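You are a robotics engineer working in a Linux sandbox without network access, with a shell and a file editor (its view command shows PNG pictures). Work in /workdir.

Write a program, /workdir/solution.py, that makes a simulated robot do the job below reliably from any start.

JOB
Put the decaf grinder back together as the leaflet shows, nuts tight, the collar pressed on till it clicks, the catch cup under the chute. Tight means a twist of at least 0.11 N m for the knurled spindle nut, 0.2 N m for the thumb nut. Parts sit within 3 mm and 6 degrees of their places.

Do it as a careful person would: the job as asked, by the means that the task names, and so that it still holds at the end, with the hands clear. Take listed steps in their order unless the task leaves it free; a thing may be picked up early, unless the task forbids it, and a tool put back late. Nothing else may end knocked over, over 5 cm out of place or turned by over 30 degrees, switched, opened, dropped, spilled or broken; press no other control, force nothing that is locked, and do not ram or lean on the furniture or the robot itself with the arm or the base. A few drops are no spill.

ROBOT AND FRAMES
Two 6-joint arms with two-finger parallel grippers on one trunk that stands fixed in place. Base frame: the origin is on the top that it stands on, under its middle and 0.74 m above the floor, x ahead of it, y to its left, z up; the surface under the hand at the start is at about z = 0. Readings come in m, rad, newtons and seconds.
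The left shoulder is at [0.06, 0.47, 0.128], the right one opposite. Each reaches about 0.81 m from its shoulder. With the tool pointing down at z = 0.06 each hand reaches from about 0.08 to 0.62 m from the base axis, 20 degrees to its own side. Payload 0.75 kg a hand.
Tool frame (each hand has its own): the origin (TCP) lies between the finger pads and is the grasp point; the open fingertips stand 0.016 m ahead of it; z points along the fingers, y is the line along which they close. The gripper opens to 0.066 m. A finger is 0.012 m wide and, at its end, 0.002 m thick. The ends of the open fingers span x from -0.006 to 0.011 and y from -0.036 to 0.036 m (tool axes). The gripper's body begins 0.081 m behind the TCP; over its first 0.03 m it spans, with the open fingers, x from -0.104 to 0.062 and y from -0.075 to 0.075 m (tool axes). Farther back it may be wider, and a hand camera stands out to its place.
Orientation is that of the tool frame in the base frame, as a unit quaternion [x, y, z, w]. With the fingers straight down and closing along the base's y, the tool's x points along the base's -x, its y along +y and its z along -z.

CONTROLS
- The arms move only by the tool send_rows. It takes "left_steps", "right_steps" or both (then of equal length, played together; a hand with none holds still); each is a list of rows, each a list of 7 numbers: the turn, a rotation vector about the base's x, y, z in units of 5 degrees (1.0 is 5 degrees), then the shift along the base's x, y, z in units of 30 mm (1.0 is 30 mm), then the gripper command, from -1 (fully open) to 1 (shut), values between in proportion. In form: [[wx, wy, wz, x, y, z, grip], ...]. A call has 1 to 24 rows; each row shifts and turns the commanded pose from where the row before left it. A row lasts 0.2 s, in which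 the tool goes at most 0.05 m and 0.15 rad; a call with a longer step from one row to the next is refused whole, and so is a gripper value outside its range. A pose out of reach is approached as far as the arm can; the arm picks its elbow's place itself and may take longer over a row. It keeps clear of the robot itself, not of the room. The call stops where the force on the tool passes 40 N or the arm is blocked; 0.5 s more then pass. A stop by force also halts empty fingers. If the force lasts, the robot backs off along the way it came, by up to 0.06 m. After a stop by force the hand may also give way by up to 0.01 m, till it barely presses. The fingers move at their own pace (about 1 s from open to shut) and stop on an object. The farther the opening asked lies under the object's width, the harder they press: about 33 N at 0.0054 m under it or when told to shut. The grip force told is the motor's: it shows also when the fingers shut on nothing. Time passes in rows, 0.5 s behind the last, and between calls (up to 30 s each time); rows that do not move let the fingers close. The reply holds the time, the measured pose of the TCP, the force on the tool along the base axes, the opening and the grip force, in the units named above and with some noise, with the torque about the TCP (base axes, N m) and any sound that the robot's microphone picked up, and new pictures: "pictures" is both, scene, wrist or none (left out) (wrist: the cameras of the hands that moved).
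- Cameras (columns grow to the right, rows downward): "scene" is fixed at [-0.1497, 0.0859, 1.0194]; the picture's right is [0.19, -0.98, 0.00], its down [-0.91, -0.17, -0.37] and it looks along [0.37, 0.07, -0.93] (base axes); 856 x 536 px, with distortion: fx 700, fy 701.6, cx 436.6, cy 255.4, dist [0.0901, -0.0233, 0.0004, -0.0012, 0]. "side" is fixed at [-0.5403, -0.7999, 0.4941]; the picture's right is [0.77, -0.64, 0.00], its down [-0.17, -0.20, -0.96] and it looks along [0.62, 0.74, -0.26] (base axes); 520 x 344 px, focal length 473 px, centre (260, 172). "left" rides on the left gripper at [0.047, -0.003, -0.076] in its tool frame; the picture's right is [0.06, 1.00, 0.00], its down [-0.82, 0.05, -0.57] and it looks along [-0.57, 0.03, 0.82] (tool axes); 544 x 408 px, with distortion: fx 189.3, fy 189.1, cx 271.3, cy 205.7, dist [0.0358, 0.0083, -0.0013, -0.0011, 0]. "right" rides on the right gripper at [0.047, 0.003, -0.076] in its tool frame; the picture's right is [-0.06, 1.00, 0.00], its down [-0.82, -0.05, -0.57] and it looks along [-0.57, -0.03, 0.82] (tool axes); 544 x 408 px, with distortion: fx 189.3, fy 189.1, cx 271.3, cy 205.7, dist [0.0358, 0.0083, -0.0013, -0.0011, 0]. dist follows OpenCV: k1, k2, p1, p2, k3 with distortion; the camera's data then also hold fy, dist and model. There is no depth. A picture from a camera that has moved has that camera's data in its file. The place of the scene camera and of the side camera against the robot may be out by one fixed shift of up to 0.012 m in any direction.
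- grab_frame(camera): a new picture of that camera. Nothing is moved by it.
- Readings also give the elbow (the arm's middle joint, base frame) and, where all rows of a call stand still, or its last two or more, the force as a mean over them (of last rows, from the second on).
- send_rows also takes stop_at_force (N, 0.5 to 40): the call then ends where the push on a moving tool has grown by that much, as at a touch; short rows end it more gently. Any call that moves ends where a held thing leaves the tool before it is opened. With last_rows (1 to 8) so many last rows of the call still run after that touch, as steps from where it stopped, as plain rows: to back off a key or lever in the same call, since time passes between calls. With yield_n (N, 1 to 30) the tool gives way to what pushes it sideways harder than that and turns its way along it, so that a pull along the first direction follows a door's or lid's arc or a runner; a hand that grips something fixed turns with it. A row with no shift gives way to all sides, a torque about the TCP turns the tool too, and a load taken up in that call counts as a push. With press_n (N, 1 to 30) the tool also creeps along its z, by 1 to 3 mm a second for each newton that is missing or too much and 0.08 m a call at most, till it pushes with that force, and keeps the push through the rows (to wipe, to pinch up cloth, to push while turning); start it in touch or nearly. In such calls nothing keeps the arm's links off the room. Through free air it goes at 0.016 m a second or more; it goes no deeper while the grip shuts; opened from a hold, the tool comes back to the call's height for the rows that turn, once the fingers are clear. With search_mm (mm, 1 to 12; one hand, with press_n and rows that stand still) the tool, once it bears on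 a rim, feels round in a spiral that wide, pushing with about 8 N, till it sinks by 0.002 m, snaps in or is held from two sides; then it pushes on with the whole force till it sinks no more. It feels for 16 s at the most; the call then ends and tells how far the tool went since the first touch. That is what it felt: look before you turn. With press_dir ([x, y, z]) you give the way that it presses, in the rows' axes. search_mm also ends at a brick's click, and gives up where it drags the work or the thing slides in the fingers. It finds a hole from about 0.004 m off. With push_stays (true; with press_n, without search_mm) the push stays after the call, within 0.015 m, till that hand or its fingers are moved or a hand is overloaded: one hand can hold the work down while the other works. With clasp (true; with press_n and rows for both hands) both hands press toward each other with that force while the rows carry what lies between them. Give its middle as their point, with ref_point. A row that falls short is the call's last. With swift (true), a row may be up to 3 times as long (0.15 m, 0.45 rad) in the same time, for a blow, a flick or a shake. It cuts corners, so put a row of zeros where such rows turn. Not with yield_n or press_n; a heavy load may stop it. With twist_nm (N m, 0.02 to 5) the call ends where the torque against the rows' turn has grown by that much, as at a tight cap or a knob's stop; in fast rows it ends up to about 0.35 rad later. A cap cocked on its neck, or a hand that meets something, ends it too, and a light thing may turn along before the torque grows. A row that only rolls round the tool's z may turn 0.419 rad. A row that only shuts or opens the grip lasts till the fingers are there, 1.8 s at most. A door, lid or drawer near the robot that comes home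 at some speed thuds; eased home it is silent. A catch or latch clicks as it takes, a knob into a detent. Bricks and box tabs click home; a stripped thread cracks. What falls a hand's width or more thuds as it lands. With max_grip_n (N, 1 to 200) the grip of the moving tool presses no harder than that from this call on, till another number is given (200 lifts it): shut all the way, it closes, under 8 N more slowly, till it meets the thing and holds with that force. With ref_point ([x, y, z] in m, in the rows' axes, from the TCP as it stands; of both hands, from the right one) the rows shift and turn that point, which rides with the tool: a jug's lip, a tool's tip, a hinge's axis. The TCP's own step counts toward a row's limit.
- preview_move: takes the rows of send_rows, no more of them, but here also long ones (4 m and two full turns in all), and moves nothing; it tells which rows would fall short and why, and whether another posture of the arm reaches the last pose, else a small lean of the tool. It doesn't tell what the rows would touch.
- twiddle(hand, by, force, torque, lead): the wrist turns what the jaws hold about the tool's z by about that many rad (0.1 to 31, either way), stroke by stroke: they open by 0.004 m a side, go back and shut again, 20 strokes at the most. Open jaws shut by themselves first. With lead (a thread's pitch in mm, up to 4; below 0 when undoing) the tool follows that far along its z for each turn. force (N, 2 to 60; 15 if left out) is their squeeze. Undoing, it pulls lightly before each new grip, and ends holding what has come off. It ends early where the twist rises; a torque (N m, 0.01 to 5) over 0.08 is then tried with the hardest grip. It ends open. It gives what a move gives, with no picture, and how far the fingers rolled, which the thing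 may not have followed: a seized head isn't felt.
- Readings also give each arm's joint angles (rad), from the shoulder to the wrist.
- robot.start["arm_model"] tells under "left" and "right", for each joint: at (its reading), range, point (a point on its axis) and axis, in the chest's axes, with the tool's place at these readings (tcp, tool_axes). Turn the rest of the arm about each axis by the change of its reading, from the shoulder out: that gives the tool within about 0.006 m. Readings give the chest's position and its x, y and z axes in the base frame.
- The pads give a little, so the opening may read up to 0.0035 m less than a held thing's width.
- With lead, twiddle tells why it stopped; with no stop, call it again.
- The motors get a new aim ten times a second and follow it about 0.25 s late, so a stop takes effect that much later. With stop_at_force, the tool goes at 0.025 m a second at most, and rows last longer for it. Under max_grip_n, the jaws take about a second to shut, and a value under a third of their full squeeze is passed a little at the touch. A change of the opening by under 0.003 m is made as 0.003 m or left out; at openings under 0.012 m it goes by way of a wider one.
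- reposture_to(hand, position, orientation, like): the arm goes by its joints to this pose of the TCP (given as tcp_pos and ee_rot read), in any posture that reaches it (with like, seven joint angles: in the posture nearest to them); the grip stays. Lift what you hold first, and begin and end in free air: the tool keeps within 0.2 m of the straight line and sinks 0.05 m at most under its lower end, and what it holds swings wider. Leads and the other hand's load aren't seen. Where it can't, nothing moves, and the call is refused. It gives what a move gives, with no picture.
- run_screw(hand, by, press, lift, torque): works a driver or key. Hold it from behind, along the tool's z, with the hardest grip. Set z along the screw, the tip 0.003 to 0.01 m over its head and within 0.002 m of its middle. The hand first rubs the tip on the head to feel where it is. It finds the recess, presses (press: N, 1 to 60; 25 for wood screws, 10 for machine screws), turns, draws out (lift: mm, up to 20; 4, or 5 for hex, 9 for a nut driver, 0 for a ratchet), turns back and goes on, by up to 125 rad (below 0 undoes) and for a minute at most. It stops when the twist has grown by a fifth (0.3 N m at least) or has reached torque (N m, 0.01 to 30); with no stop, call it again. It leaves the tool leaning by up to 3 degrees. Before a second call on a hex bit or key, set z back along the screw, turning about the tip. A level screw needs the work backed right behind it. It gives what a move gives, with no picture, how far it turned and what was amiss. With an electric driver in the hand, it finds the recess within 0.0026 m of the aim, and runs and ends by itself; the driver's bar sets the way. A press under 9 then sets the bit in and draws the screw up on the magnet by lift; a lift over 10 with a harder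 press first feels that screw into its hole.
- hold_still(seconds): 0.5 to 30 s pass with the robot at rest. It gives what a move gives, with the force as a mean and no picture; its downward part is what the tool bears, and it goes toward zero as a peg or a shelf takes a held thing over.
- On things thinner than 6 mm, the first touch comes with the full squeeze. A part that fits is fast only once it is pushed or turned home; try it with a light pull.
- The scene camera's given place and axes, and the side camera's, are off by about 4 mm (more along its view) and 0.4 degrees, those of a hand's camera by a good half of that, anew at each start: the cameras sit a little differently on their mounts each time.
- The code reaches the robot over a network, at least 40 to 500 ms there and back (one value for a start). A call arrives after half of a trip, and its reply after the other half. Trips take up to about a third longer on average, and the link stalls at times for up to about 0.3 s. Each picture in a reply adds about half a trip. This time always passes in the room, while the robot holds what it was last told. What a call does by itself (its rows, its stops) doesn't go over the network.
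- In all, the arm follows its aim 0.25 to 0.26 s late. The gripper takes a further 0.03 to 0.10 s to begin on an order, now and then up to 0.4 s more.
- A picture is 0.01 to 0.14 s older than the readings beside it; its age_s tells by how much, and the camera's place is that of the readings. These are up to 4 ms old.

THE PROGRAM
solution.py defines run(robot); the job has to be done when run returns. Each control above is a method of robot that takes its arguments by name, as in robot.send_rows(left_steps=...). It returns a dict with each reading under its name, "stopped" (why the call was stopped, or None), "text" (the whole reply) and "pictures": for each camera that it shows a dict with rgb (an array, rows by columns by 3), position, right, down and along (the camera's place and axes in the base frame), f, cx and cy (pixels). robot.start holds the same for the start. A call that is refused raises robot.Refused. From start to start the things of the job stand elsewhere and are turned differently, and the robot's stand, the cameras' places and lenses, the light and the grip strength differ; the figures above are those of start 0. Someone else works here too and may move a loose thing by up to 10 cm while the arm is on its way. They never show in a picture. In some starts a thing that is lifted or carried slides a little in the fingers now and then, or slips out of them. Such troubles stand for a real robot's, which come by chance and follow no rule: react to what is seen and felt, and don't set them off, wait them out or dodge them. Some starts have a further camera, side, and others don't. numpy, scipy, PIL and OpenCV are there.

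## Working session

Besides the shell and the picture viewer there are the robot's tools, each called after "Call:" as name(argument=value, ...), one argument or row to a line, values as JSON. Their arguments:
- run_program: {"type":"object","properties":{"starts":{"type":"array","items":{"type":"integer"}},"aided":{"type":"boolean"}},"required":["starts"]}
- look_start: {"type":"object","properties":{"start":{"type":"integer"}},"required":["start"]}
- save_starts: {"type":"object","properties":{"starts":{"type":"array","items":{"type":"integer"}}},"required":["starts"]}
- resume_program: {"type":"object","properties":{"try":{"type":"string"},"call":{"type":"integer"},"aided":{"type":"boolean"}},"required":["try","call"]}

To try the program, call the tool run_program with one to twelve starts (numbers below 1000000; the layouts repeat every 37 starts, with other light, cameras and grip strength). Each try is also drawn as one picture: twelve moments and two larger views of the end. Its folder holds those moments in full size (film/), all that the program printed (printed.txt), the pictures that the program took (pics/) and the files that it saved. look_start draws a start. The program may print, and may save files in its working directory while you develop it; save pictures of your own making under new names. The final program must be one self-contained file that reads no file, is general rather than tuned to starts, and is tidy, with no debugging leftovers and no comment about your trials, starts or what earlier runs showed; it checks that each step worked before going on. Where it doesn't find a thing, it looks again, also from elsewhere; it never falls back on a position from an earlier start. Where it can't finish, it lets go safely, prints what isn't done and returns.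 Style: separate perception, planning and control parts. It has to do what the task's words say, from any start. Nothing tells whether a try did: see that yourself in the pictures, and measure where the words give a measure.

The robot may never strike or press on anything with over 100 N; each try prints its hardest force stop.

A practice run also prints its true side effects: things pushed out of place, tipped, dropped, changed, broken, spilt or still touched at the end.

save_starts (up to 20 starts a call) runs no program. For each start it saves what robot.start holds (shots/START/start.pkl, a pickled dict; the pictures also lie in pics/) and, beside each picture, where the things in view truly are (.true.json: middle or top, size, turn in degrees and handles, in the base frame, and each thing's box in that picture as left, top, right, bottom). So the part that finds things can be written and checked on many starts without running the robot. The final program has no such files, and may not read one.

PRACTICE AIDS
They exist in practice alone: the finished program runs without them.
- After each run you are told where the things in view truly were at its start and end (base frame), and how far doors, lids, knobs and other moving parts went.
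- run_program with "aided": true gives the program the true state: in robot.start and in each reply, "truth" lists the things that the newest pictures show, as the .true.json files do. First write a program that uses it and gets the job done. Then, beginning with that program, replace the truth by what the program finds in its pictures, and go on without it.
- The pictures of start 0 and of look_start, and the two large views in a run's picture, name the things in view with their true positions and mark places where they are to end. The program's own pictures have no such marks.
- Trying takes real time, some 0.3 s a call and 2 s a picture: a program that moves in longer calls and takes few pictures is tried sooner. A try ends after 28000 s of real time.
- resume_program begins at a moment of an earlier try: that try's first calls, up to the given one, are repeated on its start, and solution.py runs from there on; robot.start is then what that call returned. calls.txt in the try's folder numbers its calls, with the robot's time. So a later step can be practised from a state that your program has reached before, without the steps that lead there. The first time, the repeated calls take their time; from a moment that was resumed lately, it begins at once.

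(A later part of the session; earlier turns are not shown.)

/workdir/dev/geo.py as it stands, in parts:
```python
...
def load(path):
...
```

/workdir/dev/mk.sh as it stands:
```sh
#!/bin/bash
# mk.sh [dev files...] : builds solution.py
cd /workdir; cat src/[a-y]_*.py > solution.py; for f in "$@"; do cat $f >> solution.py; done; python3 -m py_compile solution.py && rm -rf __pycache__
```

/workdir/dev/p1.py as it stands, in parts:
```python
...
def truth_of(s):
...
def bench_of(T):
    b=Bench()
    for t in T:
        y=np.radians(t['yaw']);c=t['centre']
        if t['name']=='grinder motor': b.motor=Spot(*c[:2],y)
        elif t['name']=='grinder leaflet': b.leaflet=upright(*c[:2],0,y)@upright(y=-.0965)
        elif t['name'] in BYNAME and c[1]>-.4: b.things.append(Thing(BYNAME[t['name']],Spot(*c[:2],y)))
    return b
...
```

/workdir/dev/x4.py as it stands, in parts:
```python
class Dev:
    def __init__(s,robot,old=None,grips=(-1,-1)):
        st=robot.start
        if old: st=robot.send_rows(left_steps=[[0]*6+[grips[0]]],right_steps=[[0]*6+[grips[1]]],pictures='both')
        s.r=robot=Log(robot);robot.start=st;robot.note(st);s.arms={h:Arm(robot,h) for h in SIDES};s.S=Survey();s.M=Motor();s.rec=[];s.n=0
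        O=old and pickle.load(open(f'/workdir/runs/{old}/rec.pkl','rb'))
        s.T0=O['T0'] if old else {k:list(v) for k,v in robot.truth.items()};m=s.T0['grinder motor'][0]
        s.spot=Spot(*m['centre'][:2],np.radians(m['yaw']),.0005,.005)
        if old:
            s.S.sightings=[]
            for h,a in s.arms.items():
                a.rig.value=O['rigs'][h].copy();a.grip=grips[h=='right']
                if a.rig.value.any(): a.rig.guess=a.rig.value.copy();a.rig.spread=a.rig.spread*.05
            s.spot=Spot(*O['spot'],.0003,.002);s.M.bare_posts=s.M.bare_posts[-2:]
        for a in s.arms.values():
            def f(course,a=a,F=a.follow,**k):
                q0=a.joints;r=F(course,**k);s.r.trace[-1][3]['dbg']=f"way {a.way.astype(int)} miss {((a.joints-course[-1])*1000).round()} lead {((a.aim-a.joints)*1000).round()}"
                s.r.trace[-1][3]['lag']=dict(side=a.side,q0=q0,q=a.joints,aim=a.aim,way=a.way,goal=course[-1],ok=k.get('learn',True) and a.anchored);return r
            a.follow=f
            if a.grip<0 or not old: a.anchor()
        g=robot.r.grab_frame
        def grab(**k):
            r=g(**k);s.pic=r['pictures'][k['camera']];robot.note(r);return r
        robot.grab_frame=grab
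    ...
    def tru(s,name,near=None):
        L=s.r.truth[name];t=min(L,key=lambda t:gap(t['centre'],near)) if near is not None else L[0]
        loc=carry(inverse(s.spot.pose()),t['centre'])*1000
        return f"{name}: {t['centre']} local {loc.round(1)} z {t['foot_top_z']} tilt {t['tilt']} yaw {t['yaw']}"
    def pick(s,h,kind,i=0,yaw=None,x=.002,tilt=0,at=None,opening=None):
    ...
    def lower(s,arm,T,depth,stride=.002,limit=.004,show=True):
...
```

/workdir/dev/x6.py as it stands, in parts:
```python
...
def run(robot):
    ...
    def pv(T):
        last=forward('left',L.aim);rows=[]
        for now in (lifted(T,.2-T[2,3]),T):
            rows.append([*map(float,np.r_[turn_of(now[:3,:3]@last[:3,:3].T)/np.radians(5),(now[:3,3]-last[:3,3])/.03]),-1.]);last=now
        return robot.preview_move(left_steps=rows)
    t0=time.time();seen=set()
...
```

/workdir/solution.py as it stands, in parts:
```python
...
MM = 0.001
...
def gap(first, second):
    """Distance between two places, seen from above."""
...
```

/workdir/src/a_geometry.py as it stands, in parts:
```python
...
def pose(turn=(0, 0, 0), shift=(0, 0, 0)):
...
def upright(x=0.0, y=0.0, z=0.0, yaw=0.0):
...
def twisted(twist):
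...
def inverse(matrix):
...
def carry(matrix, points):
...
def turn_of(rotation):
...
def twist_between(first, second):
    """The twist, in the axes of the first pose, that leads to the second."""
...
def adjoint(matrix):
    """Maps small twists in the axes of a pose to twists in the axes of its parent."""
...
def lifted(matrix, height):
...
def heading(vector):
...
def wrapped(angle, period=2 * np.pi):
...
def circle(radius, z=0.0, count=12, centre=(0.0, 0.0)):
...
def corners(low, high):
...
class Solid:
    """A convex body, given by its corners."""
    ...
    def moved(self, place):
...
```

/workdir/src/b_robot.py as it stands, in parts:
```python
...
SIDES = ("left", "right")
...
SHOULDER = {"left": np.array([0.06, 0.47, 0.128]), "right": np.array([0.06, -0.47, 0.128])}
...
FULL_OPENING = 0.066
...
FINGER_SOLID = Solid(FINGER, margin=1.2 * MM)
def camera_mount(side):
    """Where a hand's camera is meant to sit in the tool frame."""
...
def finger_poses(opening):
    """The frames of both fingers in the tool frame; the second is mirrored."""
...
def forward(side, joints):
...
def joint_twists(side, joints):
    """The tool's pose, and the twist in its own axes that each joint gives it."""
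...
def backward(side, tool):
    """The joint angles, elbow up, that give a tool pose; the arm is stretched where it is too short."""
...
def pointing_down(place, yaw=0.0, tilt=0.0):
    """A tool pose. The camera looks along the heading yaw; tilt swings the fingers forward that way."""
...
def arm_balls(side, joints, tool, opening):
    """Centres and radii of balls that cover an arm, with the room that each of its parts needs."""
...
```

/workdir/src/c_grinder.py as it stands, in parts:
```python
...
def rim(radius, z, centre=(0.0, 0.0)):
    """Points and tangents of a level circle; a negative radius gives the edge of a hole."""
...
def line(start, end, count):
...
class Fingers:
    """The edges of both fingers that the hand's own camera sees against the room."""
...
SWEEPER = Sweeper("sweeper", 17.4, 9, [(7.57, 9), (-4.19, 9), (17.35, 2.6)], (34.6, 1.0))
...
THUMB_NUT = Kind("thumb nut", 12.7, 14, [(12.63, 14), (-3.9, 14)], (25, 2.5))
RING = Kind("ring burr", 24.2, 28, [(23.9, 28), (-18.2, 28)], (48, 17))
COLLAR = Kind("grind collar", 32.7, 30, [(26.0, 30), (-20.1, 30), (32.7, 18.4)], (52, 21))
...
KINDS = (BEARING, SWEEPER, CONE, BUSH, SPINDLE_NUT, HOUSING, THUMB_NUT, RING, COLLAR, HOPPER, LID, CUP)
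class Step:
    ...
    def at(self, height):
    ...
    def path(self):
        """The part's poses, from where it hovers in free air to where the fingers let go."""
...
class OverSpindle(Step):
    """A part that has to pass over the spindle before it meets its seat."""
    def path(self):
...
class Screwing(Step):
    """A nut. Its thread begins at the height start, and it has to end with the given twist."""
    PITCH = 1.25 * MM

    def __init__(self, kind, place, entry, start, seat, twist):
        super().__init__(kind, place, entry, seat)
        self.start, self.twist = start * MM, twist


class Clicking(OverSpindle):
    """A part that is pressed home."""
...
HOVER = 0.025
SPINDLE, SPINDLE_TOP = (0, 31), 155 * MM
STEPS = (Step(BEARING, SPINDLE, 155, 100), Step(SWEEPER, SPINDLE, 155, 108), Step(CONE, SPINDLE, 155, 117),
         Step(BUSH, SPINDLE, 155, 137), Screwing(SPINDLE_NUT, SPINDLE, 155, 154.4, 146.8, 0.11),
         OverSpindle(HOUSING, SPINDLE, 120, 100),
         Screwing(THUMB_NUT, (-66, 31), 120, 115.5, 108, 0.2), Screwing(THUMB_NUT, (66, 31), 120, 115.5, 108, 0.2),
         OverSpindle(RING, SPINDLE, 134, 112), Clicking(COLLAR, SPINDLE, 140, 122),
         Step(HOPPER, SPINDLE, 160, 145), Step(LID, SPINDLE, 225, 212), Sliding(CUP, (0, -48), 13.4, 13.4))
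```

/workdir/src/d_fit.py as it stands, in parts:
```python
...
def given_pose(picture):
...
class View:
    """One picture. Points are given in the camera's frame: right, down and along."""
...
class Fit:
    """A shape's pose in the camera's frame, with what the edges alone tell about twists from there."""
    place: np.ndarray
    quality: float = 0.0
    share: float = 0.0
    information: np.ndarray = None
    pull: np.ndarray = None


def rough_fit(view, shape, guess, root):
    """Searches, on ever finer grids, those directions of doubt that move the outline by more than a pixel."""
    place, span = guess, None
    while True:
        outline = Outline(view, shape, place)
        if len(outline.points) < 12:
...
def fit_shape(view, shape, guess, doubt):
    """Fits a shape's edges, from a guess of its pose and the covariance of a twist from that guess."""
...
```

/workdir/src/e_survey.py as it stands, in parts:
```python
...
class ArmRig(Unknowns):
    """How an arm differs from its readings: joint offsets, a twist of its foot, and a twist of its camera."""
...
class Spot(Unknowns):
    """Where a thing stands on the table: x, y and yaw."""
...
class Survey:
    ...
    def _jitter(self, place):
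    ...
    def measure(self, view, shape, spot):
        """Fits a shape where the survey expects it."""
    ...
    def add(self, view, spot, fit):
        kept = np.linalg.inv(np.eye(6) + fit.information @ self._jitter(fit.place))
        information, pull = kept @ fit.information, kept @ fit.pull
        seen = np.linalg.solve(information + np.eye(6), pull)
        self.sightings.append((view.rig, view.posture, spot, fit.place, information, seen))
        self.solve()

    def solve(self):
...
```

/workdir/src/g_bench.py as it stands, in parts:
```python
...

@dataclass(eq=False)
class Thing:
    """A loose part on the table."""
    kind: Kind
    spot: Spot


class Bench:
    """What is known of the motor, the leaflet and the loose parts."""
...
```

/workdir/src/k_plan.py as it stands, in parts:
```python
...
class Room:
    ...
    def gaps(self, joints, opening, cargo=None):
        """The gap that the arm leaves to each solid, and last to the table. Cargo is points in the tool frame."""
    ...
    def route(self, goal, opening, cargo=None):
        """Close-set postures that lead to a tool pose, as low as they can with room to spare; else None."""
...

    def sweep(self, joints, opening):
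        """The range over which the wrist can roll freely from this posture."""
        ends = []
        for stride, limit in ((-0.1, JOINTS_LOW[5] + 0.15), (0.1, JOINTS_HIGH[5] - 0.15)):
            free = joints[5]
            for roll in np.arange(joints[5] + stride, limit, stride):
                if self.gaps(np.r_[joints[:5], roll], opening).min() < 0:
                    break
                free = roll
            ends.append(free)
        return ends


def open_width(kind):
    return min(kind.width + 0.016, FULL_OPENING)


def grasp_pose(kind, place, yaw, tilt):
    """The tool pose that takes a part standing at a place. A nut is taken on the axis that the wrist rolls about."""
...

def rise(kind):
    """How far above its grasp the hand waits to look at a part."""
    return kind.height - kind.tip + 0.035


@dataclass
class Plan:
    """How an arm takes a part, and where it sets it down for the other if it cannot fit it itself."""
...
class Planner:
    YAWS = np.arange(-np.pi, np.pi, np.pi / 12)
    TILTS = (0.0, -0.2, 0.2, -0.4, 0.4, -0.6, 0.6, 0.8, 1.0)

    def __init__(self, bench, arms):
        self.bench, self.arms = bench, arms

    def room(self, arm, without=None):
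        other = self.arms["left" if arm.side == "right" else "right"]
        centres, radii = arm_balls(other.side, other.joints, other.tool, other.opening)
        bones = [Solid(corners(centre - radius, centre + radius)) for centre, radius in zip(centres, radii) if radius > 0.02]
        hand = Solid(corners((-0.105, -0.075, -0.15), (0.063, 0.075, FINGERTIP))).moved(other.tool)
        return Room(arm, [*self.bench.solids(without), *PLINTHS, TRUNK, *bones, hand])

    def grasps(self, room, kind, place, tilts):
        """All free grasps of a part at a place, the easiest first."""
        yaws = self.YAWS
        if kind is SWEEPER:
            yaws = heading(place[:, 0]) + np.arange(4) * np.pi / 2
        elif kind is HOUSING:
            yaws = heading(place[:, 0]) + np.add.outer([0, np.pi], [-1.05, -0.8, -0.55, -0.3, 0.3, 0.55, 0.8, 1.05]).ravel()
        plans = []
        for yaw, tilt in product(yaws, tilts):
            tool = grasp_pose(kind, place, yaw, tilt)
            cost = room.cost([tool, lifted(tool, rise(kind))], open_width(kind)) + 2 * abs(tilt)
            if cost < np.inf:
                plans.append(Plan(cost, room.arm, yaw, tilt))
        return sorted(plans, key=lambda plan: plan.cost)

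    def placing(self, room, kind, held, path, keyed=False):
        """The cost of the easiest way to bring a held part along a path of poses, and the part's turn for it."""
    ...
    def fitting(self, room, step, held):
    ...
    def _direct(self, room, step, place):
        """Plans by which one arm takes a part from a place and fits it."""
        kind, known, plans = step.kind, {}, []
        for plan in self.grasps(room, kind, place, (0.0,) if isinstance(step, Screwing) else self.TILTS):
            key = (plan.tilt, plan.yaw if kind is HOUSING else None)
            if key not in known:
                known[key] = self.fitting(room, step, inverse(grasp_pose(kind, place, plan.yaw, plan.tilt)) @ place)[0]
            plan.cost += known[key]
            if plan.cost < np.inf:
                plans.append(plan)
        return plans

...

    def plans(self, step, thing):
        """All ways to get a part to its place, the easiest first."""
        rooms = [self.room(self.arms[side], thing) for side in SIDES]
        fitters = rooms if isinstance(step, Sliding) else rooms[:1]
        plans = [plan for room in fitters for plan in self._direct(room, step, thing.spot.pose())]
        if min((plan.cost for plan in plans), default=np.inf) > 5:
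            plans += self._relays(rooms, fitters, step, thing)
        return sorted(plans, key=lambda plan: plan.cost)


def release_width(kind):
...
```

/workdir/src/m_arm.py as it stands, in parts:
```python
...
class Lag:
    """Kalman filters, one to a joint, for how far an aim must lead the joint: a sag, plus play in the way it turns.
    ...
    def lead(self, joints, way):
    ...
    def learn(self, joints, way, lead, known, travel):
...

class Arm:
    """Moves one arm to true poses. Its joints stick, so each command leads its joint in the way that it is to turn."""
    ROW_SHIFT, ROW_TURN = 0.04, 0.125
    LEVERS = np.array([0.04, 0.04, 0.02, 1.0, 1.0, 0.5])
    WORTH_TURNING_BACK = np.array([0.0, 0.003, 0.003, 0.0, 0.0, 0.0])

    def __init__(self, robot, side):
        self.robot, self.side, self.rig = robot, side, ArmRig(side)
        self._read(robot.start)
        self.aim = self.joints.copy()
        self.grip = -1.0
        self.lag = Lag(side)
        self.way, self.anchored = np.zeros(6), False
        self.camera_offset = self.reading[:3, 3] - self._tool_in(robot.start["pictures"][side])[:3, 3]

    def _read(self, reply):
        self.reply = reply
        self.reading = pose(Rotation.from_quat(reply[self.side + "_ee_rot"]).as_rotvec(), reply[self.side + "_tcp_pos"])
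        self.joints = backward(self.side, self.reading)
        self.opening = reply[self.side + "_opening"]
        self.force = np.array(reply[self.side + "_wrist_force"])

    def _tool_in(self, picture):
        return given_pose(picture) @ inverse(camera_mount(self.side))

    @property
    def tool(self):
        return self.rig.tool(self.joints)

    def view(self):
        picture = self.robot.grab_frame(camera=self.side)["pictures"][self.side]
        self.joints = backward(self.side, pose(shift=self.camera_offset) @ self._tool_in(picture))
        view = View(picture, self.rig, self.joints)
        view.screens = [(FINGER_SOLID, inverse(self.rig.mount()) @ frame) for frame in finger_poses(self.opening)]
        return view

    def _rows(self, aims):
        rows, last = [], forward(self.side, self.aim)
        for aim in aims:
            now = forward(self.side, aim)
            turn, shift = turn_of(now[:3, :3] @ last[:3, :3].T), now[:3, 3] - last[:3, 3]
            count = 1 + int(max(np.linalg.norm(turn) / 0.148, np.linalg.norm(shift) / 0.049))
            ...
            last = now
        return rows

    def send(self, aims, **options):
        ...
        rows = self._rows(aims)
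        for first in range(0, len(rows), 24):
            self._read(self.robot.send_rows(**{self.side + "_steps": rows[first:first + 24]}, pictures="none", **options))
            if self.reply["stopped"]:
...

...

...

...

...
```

```bash
cd /workdir/dev; cat > p2.py <<'E'
from p1 import *
for s in range(37):
    T=truth_of(s);b=bench_of(T);M=b.motor.pose()
    d=lambda p,h:round(gap(p,SHOULDER[h])*1000)
    P=[carry(M,[x,.031,0]) for x in(0,-.066,.066)];c=carry(M,[0,-.048,0])
    far=max(b.things,key=lambda t:min(d(t.spot.value,h) for h in SIDES))
    miss=[k.name for k in KINDS if sum(t.kind is k for t in b.things)<(2 if k is THUMB_NUT else 1)]
    lo=min(b.things,key=lambda t:t.spot.value[1]-t.kind.radius);st=[t['centre'] for t in T if t['name']=='tap handle']
    print(s,round(np.degrees(b.motor.value[2])),'sp',d(P[0],'left'),'studs',[(d(p,'left'),d(p,'right')) for p in P[1:] if d(p,'left')>500],'cup',d(c,'left'),d(c,'right'),'far',far.kind.name[-6:],min(d(far.spot.value,h) for h in SIDES),'low',lo.kind.name[-6:],lo.spot.value[:2],np.mean(st,0)[:2] if st else '',miss or '')
E
python3 p2.py; python3 -c "
import pickle;s=pickle.load(open('/workdir/shots/0/start.pkl','rb'));print([j['range'] for j in s['arm_model']['left']['joints']] if 'joints' in s['arm_model']['left'] else s['arm_model']['left'])"
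```

```text
0 -90 sp 421 studs [] cup 370 675 far collar 540 low hopper [ 0.34 -0.2 ]  
1 -94 sp 465 studs [(506, 684)] cup 403 713 far mb nut 654 low hopper [ 0.26 -0.24] [ 0.28 -0.43] 
2 -90 sp 442 studs [] cup 390 670 far g burr 619 low mb nut [ 0.31 -0.25] [ 0.28 -0.43] 
3 -87 sp 457 studs [(505, 680)] cup 403 698 far mb nut 556 low ed lid [ 0.38 -0.13] [ 0.28 -0.43] 
4 -104 sp 472 studs [(507, 646)] cup 404 693 far ed lid 582 low ch cup [ 0.31 -0.2 ] [ 0.28 -0.43] 
5 -89 sp 460 studs [(505, 687)] cup 402 707 far collar 659 low hopper [ 0.34 -0.19] [ 0.31 -0.43] 
6 -91 sp 474 studs [(517, 680)] cup 415 702 far hopper 667 low ch cup [ 0.31 -0.2 ] [ 0.34 -0.43] 
7 89 sp 472 studs [(522, 620)] cup 530 717 far g burr 632 low hopper [ 0.35 -0.27] [ 0.34 -0.48] 
8 -98 sp 424 studs [] cup 362 704 far mb nut 602 low hopper [ 0.36 -0.19] [ 0.34 -0.43] 
9 -6 sp 403 studs [] cup 462 604 far hopper 609 low mb nut [ 0.24 -0.25] [ 0.31 -0.48] 
10 95 sp 436 studs [] cup 488 729 far hopper 722 low ch cup [ 0.23 -0.18] [ 0.34 -0.43] 
11 161 sp 385 studs [] cup 352 777 far mb nut 671 low ch cup [ 0.12 -0.14] [ 0.31 -0.38] 
12 97 sp 308 studs [] cup 368 824 far mb nut 607 low ch cup [ 0.32 -0.13] [ 0.31 -0.33] 
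13 -92 sp 526 studs [(576, 576)] cup 477 597 far ed lid 508 low g burr [ 0.41 -0.23]  
14 -91 sp 477 studs [(523, 659)] cup 420 681 far hopper 538 low g burr [ 0.38 -0.18] [ 0.34 -0.43] 
15 109 sp 506 studs [(569, 572)] cup 535 674 far ch cup 542 low ch cup [ 0.52 -0.18] [ 0.31 -0.43] 
16 -88 sp 449 studs [(511, 492)] cup 427 532 far hopper 730 low ch cup [ 0.33 -0.2 ] [ 0.28 -0.48] 
17 85 sp 394 studs [] cup 455 729 far mb nut 597 low g burr [ 0.5  -0.24] [ 0.28 -0.43] 
18 -93 sp 457 studs [(508, 594)] cup 408 627 far g burr 605 low ch cup [ 0.28 -0.32] [ 0.28 -0.48] 
19 -87 sp 399 studs [] cup 345 719 far ch cup 674 low mb nut [ 0.18 -0.13] [ 0.28 -0.38] 
20 -94 sp 455 studs [] cup 394 710 far g burr 575 low collar [ 0.39 -0.25] [ 0.28 -0.43] 
21 -85 sp 463 studs [(510, 704)] cup 408 716 far hopper 612 low mb nut [ 0.28 -0.13] [ 0.31 -0.43] 
22 -5 sp 401 studs [] cup 461 603 far hopper 616 low ed lid [ 0.39 -0.18] [ 0.31 -0.43] 
23 -92 sp 476 studs [(519, 680)] cup 416 704 far collar 700 low ed lid [ 0.39 -0.03] [ 0.31 -0.38] 
24 -104 sp 477 studs [(511, 655)] cup 409 701 far hopper 698 low ch cup [ 0.39 -0.23] [ 0.28 -0.43] 
25 -91 sp 401 studs [] cup 343 726 far ch cup 655 low g burr [ 0.22 -0.22] [ 0.31 -0.38] ['red bush']
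26 -92 sp 410 studs [] cup 358 674 far ed lid 674 low mb nut [ 0.31 -0.16]  
27 82 sp 398 studs [] cup 463 739 far hopper 701 low g burr [ 0.36 -0.27] [ 0.34 -0.43] 
28 -88 sp 474 studs [(524, 640)] cup 423 658 far mb nut 702 low ed lid [ 0.2  -0.18] [ 0.4  -0.48] 
29 -92 sp 446 studs [] cup 379 767 far hopper 599 low ch cup [ 0.35 -0.21] [ 0.31 -0.38] 
30 10 sp 358 studs [] cup 426 657 far hopper 676 low ch cup [ 0.3  -0.21] [ 0.31 -0.38] 
31 -5 sp 440 studs [] cup 491 661 far ed lid 575 low ch cup [ 0.28 -0.25] [ 0.34 -0.43] 
32 178 sp 448 studs [] cup 399 777 far ch cup 640 low hopper [ 0.46 -0.25] [ 0.28 -0.43] 
33 -19 sp 424 studs [] cup 458 669 far g burr 644 low mb nut [ 0.53 -0.21] [ 0.28 -0.43] 
34 -84 sp 465 studs [(516, 657)] cup 417 668 far hopper 599 low collar [ 0.3  -0.13] [ 0.31 -0.43] 
35 -93 sp 518 studs [(565, 612)] cup 464 634 far mb nut 702 low collar [ 0.31 -0.23] [ 0.34 -0.48] 
36 85 sp 478 studs [(527, 581)] cup 535 676 far ch cup 643 low ed lid [ 0.21 -0.26] [ 0.36 -0.48] ['knurled spindle nut']
{'at': [0.61732, -0.25168, 0.0, 1.34827, -0.00035, 2.05286, 0.6168], 'range': [[-3.05433, 3.05433], [-1.81514, 1.22173], [0.0, 0.0], [0.03491, 3.10669], [-3.05433, 3.05433], [-1.8326, 2.19911], [-3.05433, 3.05433]], 'point': [[0.06, 0.47, -0.048], [0.06, 0.47, 0.0], [0.06, 0.47, 0.0], [0.0461, 0.4799, 0.3054], [0.1912, 0.3769, 0.3967], [0.2638, 0.3254, 0.4424], [0.2631, 0.3259, 0.3377]], 'axis': [[0.0, 0.0, -1.0], [0.5788, 0.8154, 0.0], [0.0, 0.0, 0.0], [0.5788, 0.8154, 0.0], [-0.7255, 0.515, -0.4566], [0.5787, 0.8155, 0.0003], [0.0062, -0.0048, 1.0]], 'slides': [False, False, False, False, False, False, False], 'tcp': [0.2626, 0.3263, 0.2427], 'tool_axes': [[-1.0, -0.0004, 0.0054], [-0.0004, 1.0, 0.0048], [-0.0054, 0.0048, -1.0]]}
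```

```bash
cd /workdir; python3 - <<'E'
s=open('src/m_arm.py').read()
a=s.index('class Arm:')
s=s[:a]+'''class Arm:
    """Moves one arm to true poses. Its joints stick, so each command leads its joint in the way that it is to turn."""
    ROW_SHIFT, ROW_TURN = 0.04, 0.125
    LEVERS = np.array([0.04, 0.04, 0.02, 1.0, 1.0, 0.5])
    WORTH_TURNING_BACK = np.array([0.0, 0.003, 0.003, 0.0, 0.0, 0.0])

    def __init__(self, robot, side):
        self.robot, self.side, self.rig, self.lag = robot, side, ArmRig(side), Lag(side)
        self.sounds = []
        self._read(robot.start)
        self.aim, self.way, self.anchored = self.joints.copy(), np.zeros(6), False
        self.grip = 1 - 2 * self.opening / FULL_OPENING
        self.camera_offset = self.reading[:3, 3] - self._tool_in(robot.start["pictures"][side])[:3, 3]

    def _read(self, reply):
        self.reply = reply
        self.reading = pose(Rotation.from_quat(reply[self.side + "_ee_rot"]).as_rotvec(), reply[self.side + "_tcp_pos"])
        self.joints = backward(self.side, self.reading)
        self.opening = reply[self.side + "_opening"]
        self.force = np.array(reply[self.side + "_wrist_force"])
        self.twist = self.reading[:3, 2] @ reply[self.side + "_wrist_torque"]
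        self.sounds += [line for line in reply["text"].splitlines() if "click" in line.lower()]

    def _tool_in(self, picture):
        return given_pose(picture) @ inverse(camera_mount(self.side))

    @property
    def tool(self):
        return self.rig.tool(self.joints)

    def view(self):
        picture = self.robot.grab_frame(camera=self.side)["pictures"][self.side]
        self.joints = backward(self.side, pose(shift=self.camera_offset) @ self._tool_in(picture))
        view = View(picture, self.rig, self.joints)
        view.screens = [(FINGER_SOLID, inverse(self.rig.mount()) @ frame) for frame in finger_poses(self.opening)]
        return view

    def _rows(self, aims):
        rows, last = [], forward(self.side, self.aim)
        for aim in aims:
            now = forward(self.side, aim)
            turn, shift = turn_of(now[:3, :3] @ last[:3, :3].T), now[:3, 3] - last[:3, 3]
            count = 1 + int(max(np.linalg.norm(turn) / 0.148, np.linalg.norm(shift) / 0.049))
            rows += [[*map(float, np.r_[turn / np.radians(5), shift / 0.03] / count), float(self.grip)]] * count
            last = now
        return rows

    def send(self, aims, **options):
        """Sends joint aims, one to a row. Returns why the robot stopped short, if it did."""
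        rows = self._rows(aims)
        for first in range(0, len(rows), 24):
            self._read(self.robot.send_rows(**{self.side + "_steps": rows[first:first + 24]}, pictures="none", **options))
            if stopped := self.reply["stopped"]:
                self.anchor()
                return stopped
        self.aim = np.array(aims[-1])
        return None

    def anchor(self):
        """Rows only shift the robot's aim; this sets it outright, to where it holds the arm as it stands."""
        self.way = np.zeros(6)
        self.aim = self.joints + self.lag.lead(self.joints, self.way)
        tool = forward(self.side, self.aim)
        try:
            self._read(self.robot.reposture_to(hand=self.side, position=tool[:3, 3].tolist(),
                                               orientation=Rotation.from_matrix(tool[:3, :3]).as_quat().tolist(),
                                               like=self.reply[self.side + "_joint angles"]))
            self.anchored = True
        except self.robot.Refused:
            self.anchored = False

    def can_reach(self, tools):
        """Whether the robot would let the arm take these true poses."""
        poses = [forward(self.side, joints) for joints in [self.aim, *map(self.rig.joints, tools)]]
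        rows = [[*map(float, np.r_[turn_of(b[:3, :3] @ a[:3, :3].T) / np.radians(5), (b - a)[:3, 3] / 0.03]), float(self.grip)]
                for a, b in zip(poses, poses[1:])]
        return "every row is in reach" in self.robot.preview_move(**{self.side + "_steps": rows})["text"]

    def follow(self, course, learn=True, **options):
        """Goes through joint readings, one to a row. With learn, the arm must end in free air."""
        start, rest, run = self.joints, self.joints, np.zeros(6)
        aims, aim = [], self.aim
        for joints in course:
            turning = np.abs(joints - rest) > np.where((joints - rest) * self.way < 0, 8e-4, 1e-6)
            way = np.where(turning, np.sign(joints - rest), self.way)
            if not aims and (way != self.way).any():
                aims.append(np.where(way != self.way, rest + self.lag.lead(rest, way), aim))
            run = np.where(way == self.way, run, 0) + np.abs(joints - rest) * turning
            self.way, rest = way, np.where(turning, joints, rest)
            aim = np.where(turning, joints + self.lag.lead(joints, way), aim)
            aims.append(aim)
        stopped = self.send(aims, **options)
        if learn and self.anchored and not stopped:
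            self.lag.learn(self.joints, self.way, self.aim - self.joints, run > 8e-4, np.abs(self.joints - start).max())
        return stopped

    def travel(self, course, pace=1.0, **options):
        """Goes through close-set joint readings at a share of full speed, easing in and out."""
        course = np.array([self.joints, *course])
        tools = [forward(self.side, joints) for joints in course]
        steps = np.array([twist_between(*pair) for pair in zip(tools, tools[1:])])
        lengths = np.maximum(np.linalg.norm(steps[:, :3], axis=1) / self.ROW_TURN, np.linalg.norm(steps[:, 3:], axis=1) / self.ROW_SHIFT)
        marks = np.r_[0, np.cumsum(lengths / pace + 1e-9)]
        stations = [marks[-1]]
        while (stride := min(1, 0.12 + 0.8 * (marks[-1] - stations[-1]), 0.4 + 0.4 * stations[-1])) < stations[-1]:
            stations.append(stations[-1] - stride)
        return self.follow(np.array([np.interp(stations[::-1], marks, column) for column in course.T]).T, **options)

    def glide(self, tool, pace=0.5, **options):
        """Goes straight to a true pose."""
        start = self.tool
        twist = twist_between(start, tool)
        return self.travel([self.rig.joints(start @ twisted(share * twist)) for share in np.linspace(0, 1, 11)[1:]], pace, **options)

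    def miss(self, tool):
        return np.linalg.norm(twist_between(self.tool, tool) * self.LEVERS)

    def step(self, tool, **options):
        """A short move to a true pose. The sticky joints turn back only where the others cannot make up for them."""
        twists = joint_twists(self.side, self.joints + self.rig.value[:6])[1] * self.LEVERS[:, None]
        miss = twist_between(self.tool, tool) * self.LEVERS
        change = self.rig.joints(tool) - self.joints
        free = (change * self.way >= 0) | (np.abs(change) > self.WORTH_TURNING_BACK)
        if not free.all():
            change = np.where(free, change, 0)
            change[free] += np.linalg.lstsq(twists[:, free], miss - twists @ change, rcond=None)[0]
        shares = np.linspace(0, 1, 3 + int(np.linalg.norm(miss) / 0.003))[1:]
        return self.follow([self.joints + change * share for share in shares], **options)

    def sink_to(self, tool, tolerance=0.0006, slack=0.0015, tries=9):
        """Comes down to a true pose in ever shorter steps, which trim the rest. It may end too low by slack."""
        for _ in range(tries):
            above = self.tool[2, 3] - tool[2, 3]
            if -slack < above < 0.6 * slack and self.miss(lifted(tool, above)) < tolerance:
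                break
            self.step(lifted(tool, 0.3 * above if above > 0.003 else above if -slack < above < 0 else 0.0))
        return self.miss(tool)

    def feel(self, tool, stride=0.002, give=0.0025, most=30.0):
        """Goes to a pose in short steps, till the tool stays behind by give or pushes hard. Tells if it got there."""
        shift = tool[:3, 3] - self.tool[:3, 3]
        length = np.linalg.norm(shift)
        lags = [0.0]
        for left in np.arange(length - stride, -stride, -stride).clip(0):
            goal = pose(shift=-shift * left / length) @ tool
            stopped = self.step(goal, learn=False)
            lags.append((goal[:3, 3] - self.tool[:3, 3]) @ shift / length)
            if stopped or -self.force @ shift / length > most or lags[-1] > give and lags[-2] > give - 0.9 * stride:
                return False
        return True

    def roll(self, angle, **options):
        """Turns the last joint alone, to this reading."""
        rolls = np.linspace(self.aim[5], angle, 2 + int(abs(angle - self.aim[5]) / 0.145))[1:]
        self.way[5] = np.sign(angle - self.aim[5])
        return self.send([np.r_[self.aim[:5], roll] for roll in rolls], **options)

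    def open_to(self, opening):
        self.grip = float(np.clip(1 - 2 * opening / FULL_OPENING, -1, 1))
        self.send([self.aim])
'''
open('src/m_arm.py','w').write(s)

s=open('src/k_plan.py').read()
a=s.index('    def sweep(');b=s.index('def open_width')
s=s[:a].rstrip()+'\n\n\n'+s[b:]
s=s.replace('''def rise(kind):
    """How far above its grasp the hand waits to look at a part."""
    return kind.height - kind.tip + 0.035
''','''def withdrawn(tool, height):
    """A tool pose drawn up by a height; a hand that leans forward is also drawn back."""
    back = -tool[:3, 2] * [1, 1, 0] * (0.8 if tool[2, 0] < 0 else 0.0)
    return pose(shift=height * (back + [0, 0, 1])) @ tool


def rise(kind):
    """How far above its grasp the hand waits to look at a part."""
    return kind.height - kind.tip + 0.03


def rest_pose(side):
    """Where an idle hand waits: drawn in, and high above all that stands on the bench."""
    yaw = 0.0 if side == "left" else 0.6
    return pointing_down(SHOULDER[side] * [1, 1, 0] + [0.2 * np.cos(yaw), 0.2 * np.sin(yaw), 0.27], yaw)
''')
s=s.replace("[tool, lifted(tool, rise(kind))], open_width(kind)) + 2 * abs(tilt)","[tool, withdrawn(tool, rise(kind))], open_width(kind)) + tilt_cost(tilt)")
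s=s.replace('''@dataclass
class Plan:''','''def tilt_cost(tilt):
    """A hand that leans forward sees its work at a flat angle."""
    return 2 * abs(tilt) + 12 * max(0.0, tilt - 0.2) ** 2


@dataclass
class Plan:''')
s=s.replace('''    def room(self, arm, without=None):
        other = self.arms["left" if arm.side == "right" else "right"]
        centres, radii = arm_balls(other.side, other.joints, other.tool, other.opening)
''','''    def other(self, arm):
        return self.arms["left" if arm.side == "right" else "right"]

    def room(self, arm, without=None, other_rests=True):
        other = self.other(arm)
        tool = rest_pose(other.side) if other_rests else other.tool
        centres, radii = arm_balls(other.side, other.rig.joints(tool), tool, FULL_OPENING)
''').replace(".moved(other.tool)",".moved(tool)")
s=s.replace("TILTS = (0.0, -0.2, 0.2, -0.4, 0.4, -0.6, 0.6, 0.8, 1.0)","TILTS = (0.0, -0.2, 0.2, -0.4, 0.4, -0.6, 0.6, 0.75, 0.9)\n    NUT_TILTS = (0.0, 0.12, 0.2, 0.3)")
s=s.replace("(0.0,) if isinstance(step, Screwing) else self.TILTS)","self.NUT_TILTS if isinstance(step, Screwing) else self.TILTS)")
s=s.replace("            plan.cost += known[key]\n","            plan.cost += known[key] + (8 if plan.tilt and isinstance(step, Screwing) else 0.5 * tilt_cost(plan.tilt))\n")
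s=s.replace('''    def plans(self, step, thing):''','''    def arc(self, room, step, tilt):
        """The yaws, clockwise, of the longest stroke that a hand with this tilt can give a nut on its post."""
        place = self.bench.motor.pose() @ step.at(step.seat + step.LIFT)
        ahead = heading(place[:3, 3] - SHOULDER[room.arm.side])
        runs = [[]]
        for yaw in ahead + np.arange(2.7, -2.71, -0.1):
            tool = grasp_pose(step.kind, place, yaw, tilt)
            if room.cost([tool, lifted(tool, step.start - step.seat)], release_width(step.kind)) < np.inf:
                runs[-1].append(yaw)
            else:
                runs.append([])
        return max(runs, key=len)

    def lookout(self, room, place, yaw, tilt):
        """A free tool pose at a place, or drawn in from it as far as needed; else None."""
        inward = (SHOULDER[room.arm.side] - place) * [1, 1, 0]
        for share in np.arange(0, 0.6, 0.03):
            tool = pointing_down(place + share * inward, yaw, tilt)
            if room.cost([tool], FULL_OPENING) < 1.2 and room.gaps(room.arm.rig.joints(tool), FULL_OPENING).min() > 0.03:
                return tool
        return None

    def plans(self, step, thing):''')
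open('src/k_plan.py','w').write(s)

s=open('src/c_grinder.py').read()
s=s.replace("    PITCH = 1.25 * MM\n","    PITCH, LIFT = 1.25 * MM, 1.5 * MM\n")
s=s.replace("OverSpindle(RING, SPINDLE, 134, 112), Clicking(COLLAR, SPINDLE, 140, 122)","OverSpindle(RING, SPINDLE, 134, 119), Clicking(COLLAR, SPINDLE, 140, 126)")
open('src/c_grinder.py','w').write(s)

s=open('src/d_fit.py').read()
s=s.replace('''    pull: np.ndarray = None
''','''    pull: np.ndarray = None

    def measurement(self, jitter):
        """The twist that the edges tell, and its information once the covariance jitter is allowed for."""
        kept = np.linalg.inv(np.eye(6) + self.information @ jitter)
        information = kept @ self.information
        return np.linalg.solve(information + np.eye(6), kept @ self.pull), information
''')
open('src/d_fit.py','w').write(s)
s=open('src/e_survey.py').read()
s=s.replace('''        kept = np.linalg.inv(np.eye(6) + fit.information @ self._jitter(fit.place))
        information, pull = kept @ fit.information, kept @ fit.pull
        seen = np.linalg.solve(information + np.eye(6), pull)
''','''        seen, information = fit.measurement(self._jitter(fit.place))
''')
open('src/e_survey.py','w').write(s)
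E
cat >> src/g_bench.py <<'E'

    def sight_fingers(self, view, opening):
        """Tells the survey how a hand's camera sits over its fingers."""
        screens, view.screens = view.screens, []
        fit = self.survey.measure(view, Fingers(opening), None)
        view.screens = screens
        if fit.quality > GOOD_FIT:
            self.survey.add(view, None, fit)

    def sight_motor(self, view):
        """Measures the motor. Returns its pose as this view has it, or None."""
        fit = self.survey.measure(view, self.shape, self.motor)
        if fit.quality < GOOD_FIT:
            return None
        self.survey.add(view, self.motor, fit)
        return view.camera @ self.survey.measure(view, self.shape, self.motor).place

    def motor_touched(self):
        self.motor = Spot(*self.motor.value, spread=0.002, yaw_spread=0.015)

    def sight_thing(self, view, thing):
        """Measures a loose part from near by. Tells whether it is there."""
        kind, (x, y, yaw) = thing.kind, thing.spot.value
        spots = [thing.spot]
        if not thing.measured:
            turns = np.arange(0, kind.period, 0.26) if kind is SWEEPER else [0.0]
            spots = [Spot(x, y, yaw + turn, spread=0.006, yaw_spread=0.08) for turn in turns]
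        fit, spot = max(((self.survey.measure(view, kind, spot), spot) for spot in spots), key=lambda pair: pair[0].quality)
        if fit.quality < GOOD_FIT:
            return False
        self.survey.add(view, spot, fit)
        thing.spot, thing.measured = spot, True
        return True

    def sight_load(self, view, kind, held):
        """The pose of a part in the fingers, which was held there; None if the picture does not show it so."""
        mount = view.rig.mount()
        from_pinch = adjoint(inverse(held) @ pose(shift=carry(held, [0, 0, (kind.tip + kind.height) / 2])))
        firm, slid = (from_pinch @ np.diag(np.square(spread)) @ from_pinch.T for spread in (
            [0.004, 0.01, 0.04, 0.0004, 0.0003, 0.0005], [0.005, 0.08, 0.06, 0.002, 0.0004, 0.004]))
        guess = inverse(mount) @ held
        fit = fit_shape(view, kind, guess, slid)
        if fit.quality < FAIR_FIT:
            return None
        ray = fit.place[:3, :3].T @ fit.place[:3, 3]
        jitter = np.diag(np.square([0.01, 0.01, 0.002, 0.00015, 0.00015, 0.00015]))
        jitter[3:, 3:] += 0.015 ** 2 * np.outer(ray, ray)
        seen, information = fit.measurement(jitter)
        miss = seen + twist_between(guess, fit.place)
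        surprise = miss @ np.linalg.solve(np.eye(6) + information @ firm, information @ miss)
        doubt = firm if surprise < 20 else slid
        self.last = fit.quality, surprise, twist_between(guess, fit.place)
        return held @ twisted(np.linalg.solve(np.linalg.inv(doubt) + information, information @ miss))

    def sight_fitted(self, view, step, motor):
        """How far a part is from its seat, as a shift in the motor's axes; None if the picture does not show it there."""
        guess = inverse(view.camera) @ motor @ step.at(step.seat)
        fits = [fit_shape(view, step.kind, guess @ upright(yaw=turn), np.diag(np.square([0.02, 0.02, 0.05, 0.001, 0.001, 0.002])))
                for turn in (np.arange(0, SWEEPER.period, 0.26) if step.kind is SWEEPER else [0.0])]
        fit = max(fits, key=lambda fit: fit.quality)
        self.last = fit.quality
        return twist_between(guess, fit.place)[3:] if fit.quality > FAIR_FIT else None
E
python3 - <<'E'
s=open('/workdir/src/g_bench.py').read()
s=s.replace('''@dataclass(eq=False)
class Thing:
    """A loose part on the table."""
    kind: Kind
    spot: Spot
''','''GOOD_FIT, FAIR_FIT = 0.48, 0.35


@dataclass(eq=False)
class Thing:
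    """A loose part on the table, and whether a hand's camera has measured it from near by."""
    kind: Kind
    spot: Spot
    measured: bool = False
''')
open('/workdir/src/g_bench.py','w').write(s)
E
cat > src/p_job.py <<'E'


# ======================================================================================================================
# The job
# ======================================================================================================================

class Stuck(Exception):
    """The job cannot go on."""


class Mishap(Exception):
    """A try at a step has failed, and the step has to begin again."""


@dataclass
class Load:
    """A part in a hand, with its pose in the tool frame."""
    arm: Arm
    kind: Kind
    held: np.ndarray

    @property
    def place(self):
        return self.arm.tool @ self.held

    def tool_for(self, place):
        return place @ inverse(self.held)

    def points(self):
        return carry(self.held, np.concatenate([solid.points for solid in self.kind.solids]))


class Job:
    # Views of the motor that show how an arm differs from its readings: out, sideways, height, yaw and tilt.
    SURVEY_POSES = {"left": ((0.02, 0, 0.27, 0, 0), (0, 0.05, 0.22, -1.2, 0), (0.02, -0.05, 0.22, 1.2, 0),
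                             (-0.08, 0, 0.22, 0, 0.35), (0.02, 0, 0.21, -2, -0.1), (-0.06, 0.06, 0.24, -0.6, -0.2)),
                    "right": ((-0.08, 0, 0.24, 0, 0), (-0.1, 0.08, 0.2, -0.8, 0), (-0.1, -0.08, 0.2, 0.8, 0.2),
                              (-0.16, 0, 0.16, 0, 0.3))}
    NUDGES = [(0, 0), *circle(1.1 * MM, count=6)[:, :2], *circle(2.2 * MM, count=8)[:, :2]]

    def __init__(self, robot):
        self.robot = robot
        self.arms = {side: Arm(robot, side) for side in SIDES}
        self.bench = Bench()
        self.planner = Planner(self.bench, self.arms)
        self.surveyed = set()
        self.load = None

    # ---- moving about

    def move(self, arm, tool, without=None):
        """Takes an arm along a free route to a pose."""
        cargo = self.load.points() if self.load and self.load.arm is arm else None
        for _ in range(2):
            if not arm.anchored:
                arm.anchor()
            opening = max(arm.opening, (1 - arm.grip) * FULL_OPENING / 2)
            course = self.planner.room(arm, without, other_rests=False).route(tool, opening, cargo)
            if course is None:
                raise Mishap(f"the {arm.side} arm has no free route")
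            if not arm.travel(course):
                return
            arm.glide(lifted(arm.tool, 0.03))
        raise Mishap(f"the {arm.side} arm is held up")

    def rest(self, arm):
        if np.linalg.norm(arm.tool[:3, 3] - rest_pose(arm.side)[:3, 3]) > 0.04:
            self.move(arm, rest_pose(arm.side))

    def go(self, arm, tool, without=None):
        self.rest(self.planner.other(arm))
        self.move(arm, tool, without)

    def survey(self, arm):
        """Looks at the motor from several poses, to learn where this hand truly is."""
        self.surveyed.add(arm)
        centre = carry(self.bench.motor.pose(), [0, 0.015, 0])
        ahead = heading(centre - SHOULDER[arm.side])
        arm.grip, sightings = -1.0, 0
        for number, (out, sideways, height, yaw, tilt) in enumerate(self.SURVEY_POSES[arm.side]):
            place = carry(upright(*centre[:2], yaw=ahead), [out, sideways, height])
            tool = self.planner.lookout(self.planner.room(arm), place, ahead + yaw, tilt)
            if tool is not None:
                self.go(arm, tool)
                view = arm.view()
                if number < 2:
                    self.bench.sight_fingers(view, arm.opening)
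                sightings += self.bench.sight_motor(view) is not None
        if sightings < 2:
            raise Stuck(f"the {arm.side} camera does not find the motor")

    # ---- taking parts up and setting them down

    def choose(self, step, thing):
        for plan in self.planner.plans(step, thing)[:25]:
            if plan.arm not in self.surveyed:
                self.survey(plan.arm)
            tool = grasp_pose(thing.kind, thing.spot.pose(), plan.yaw, plan.tilt)
            if plan.arm.can_reach([withdrawn(tool, rise(thing.kind)), tool]):
                return plan
        raise Stuck(f"no hand can get at the {thing.kind.name}")

    def approach(self, step, thing):
        """Brings a hand over a part and measures it there. Returns the plan for taking it."""
        kind = thing.kind
        for _ in range(3):
            plan = self.choose(step, thing)
            arm, before = plan.arm, thing.spot.value.copy()
            arm.grip = 1 - 2 * open_width(kind) / FULL_OPENING
            self.go(arm, withdrawn(grasp_pose(kind, thing.spot.pose(), plan.yaw, plan.tilt), rise(kind)))
            if not self.bench.sight_thing(arm.view(), thing):
                raise Mishap(f"the {kind.name} is not where it was seen")
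            turn = wrapped(thing.spot.value[2] - before[2], kind.period) if kind.period else 0.0
            plan.yaw += turn
            tool = grasp_pose(kind, thing.spot.pose(), plan.yaw, plan.tilt)
            if abs(turn) < 0.15 and self.planner.room(arm, thing).cost([tool], open_width(kind)) < np.inf:
                return plan
        raise Mishap(f"there is no room to take the {kind.name}")

    def pick(self, plan, thing):
        arm, kind = plan.arm, thing.kind

        def grasp():
            return grasp_pose(kind, thing.spot.pose(), plan.yaw, plan.tilt)

        arm.glide(withdrawn(grasp(), rise(kind) - 0.02))
        if not self.bench.sight_thing(arm.view(), thing):
            raise Mishap(f"the {kind.name} is not where it was seen")
        if kind is SWEEPER:
            plan.yaw += wrapped(thing.spot.value[2] - plan.yaw, kind.period)
        arm.sink_to(withdrawn(grasp(), rise(kind) - 0.026), tolerance=0.0015, slack=0.003)
        if kind.height - kind.tip > 0.015:
            arm.glide(withdrawn(grasp(), 0.006), pace=0.3)
        if arm.sink_to(grasp(), tolerance=0.0008, slack=0.001) < 0.002:
            arm.open_to(0.0)
        held = inverse(arm.tool) @ thing.spot.pose()
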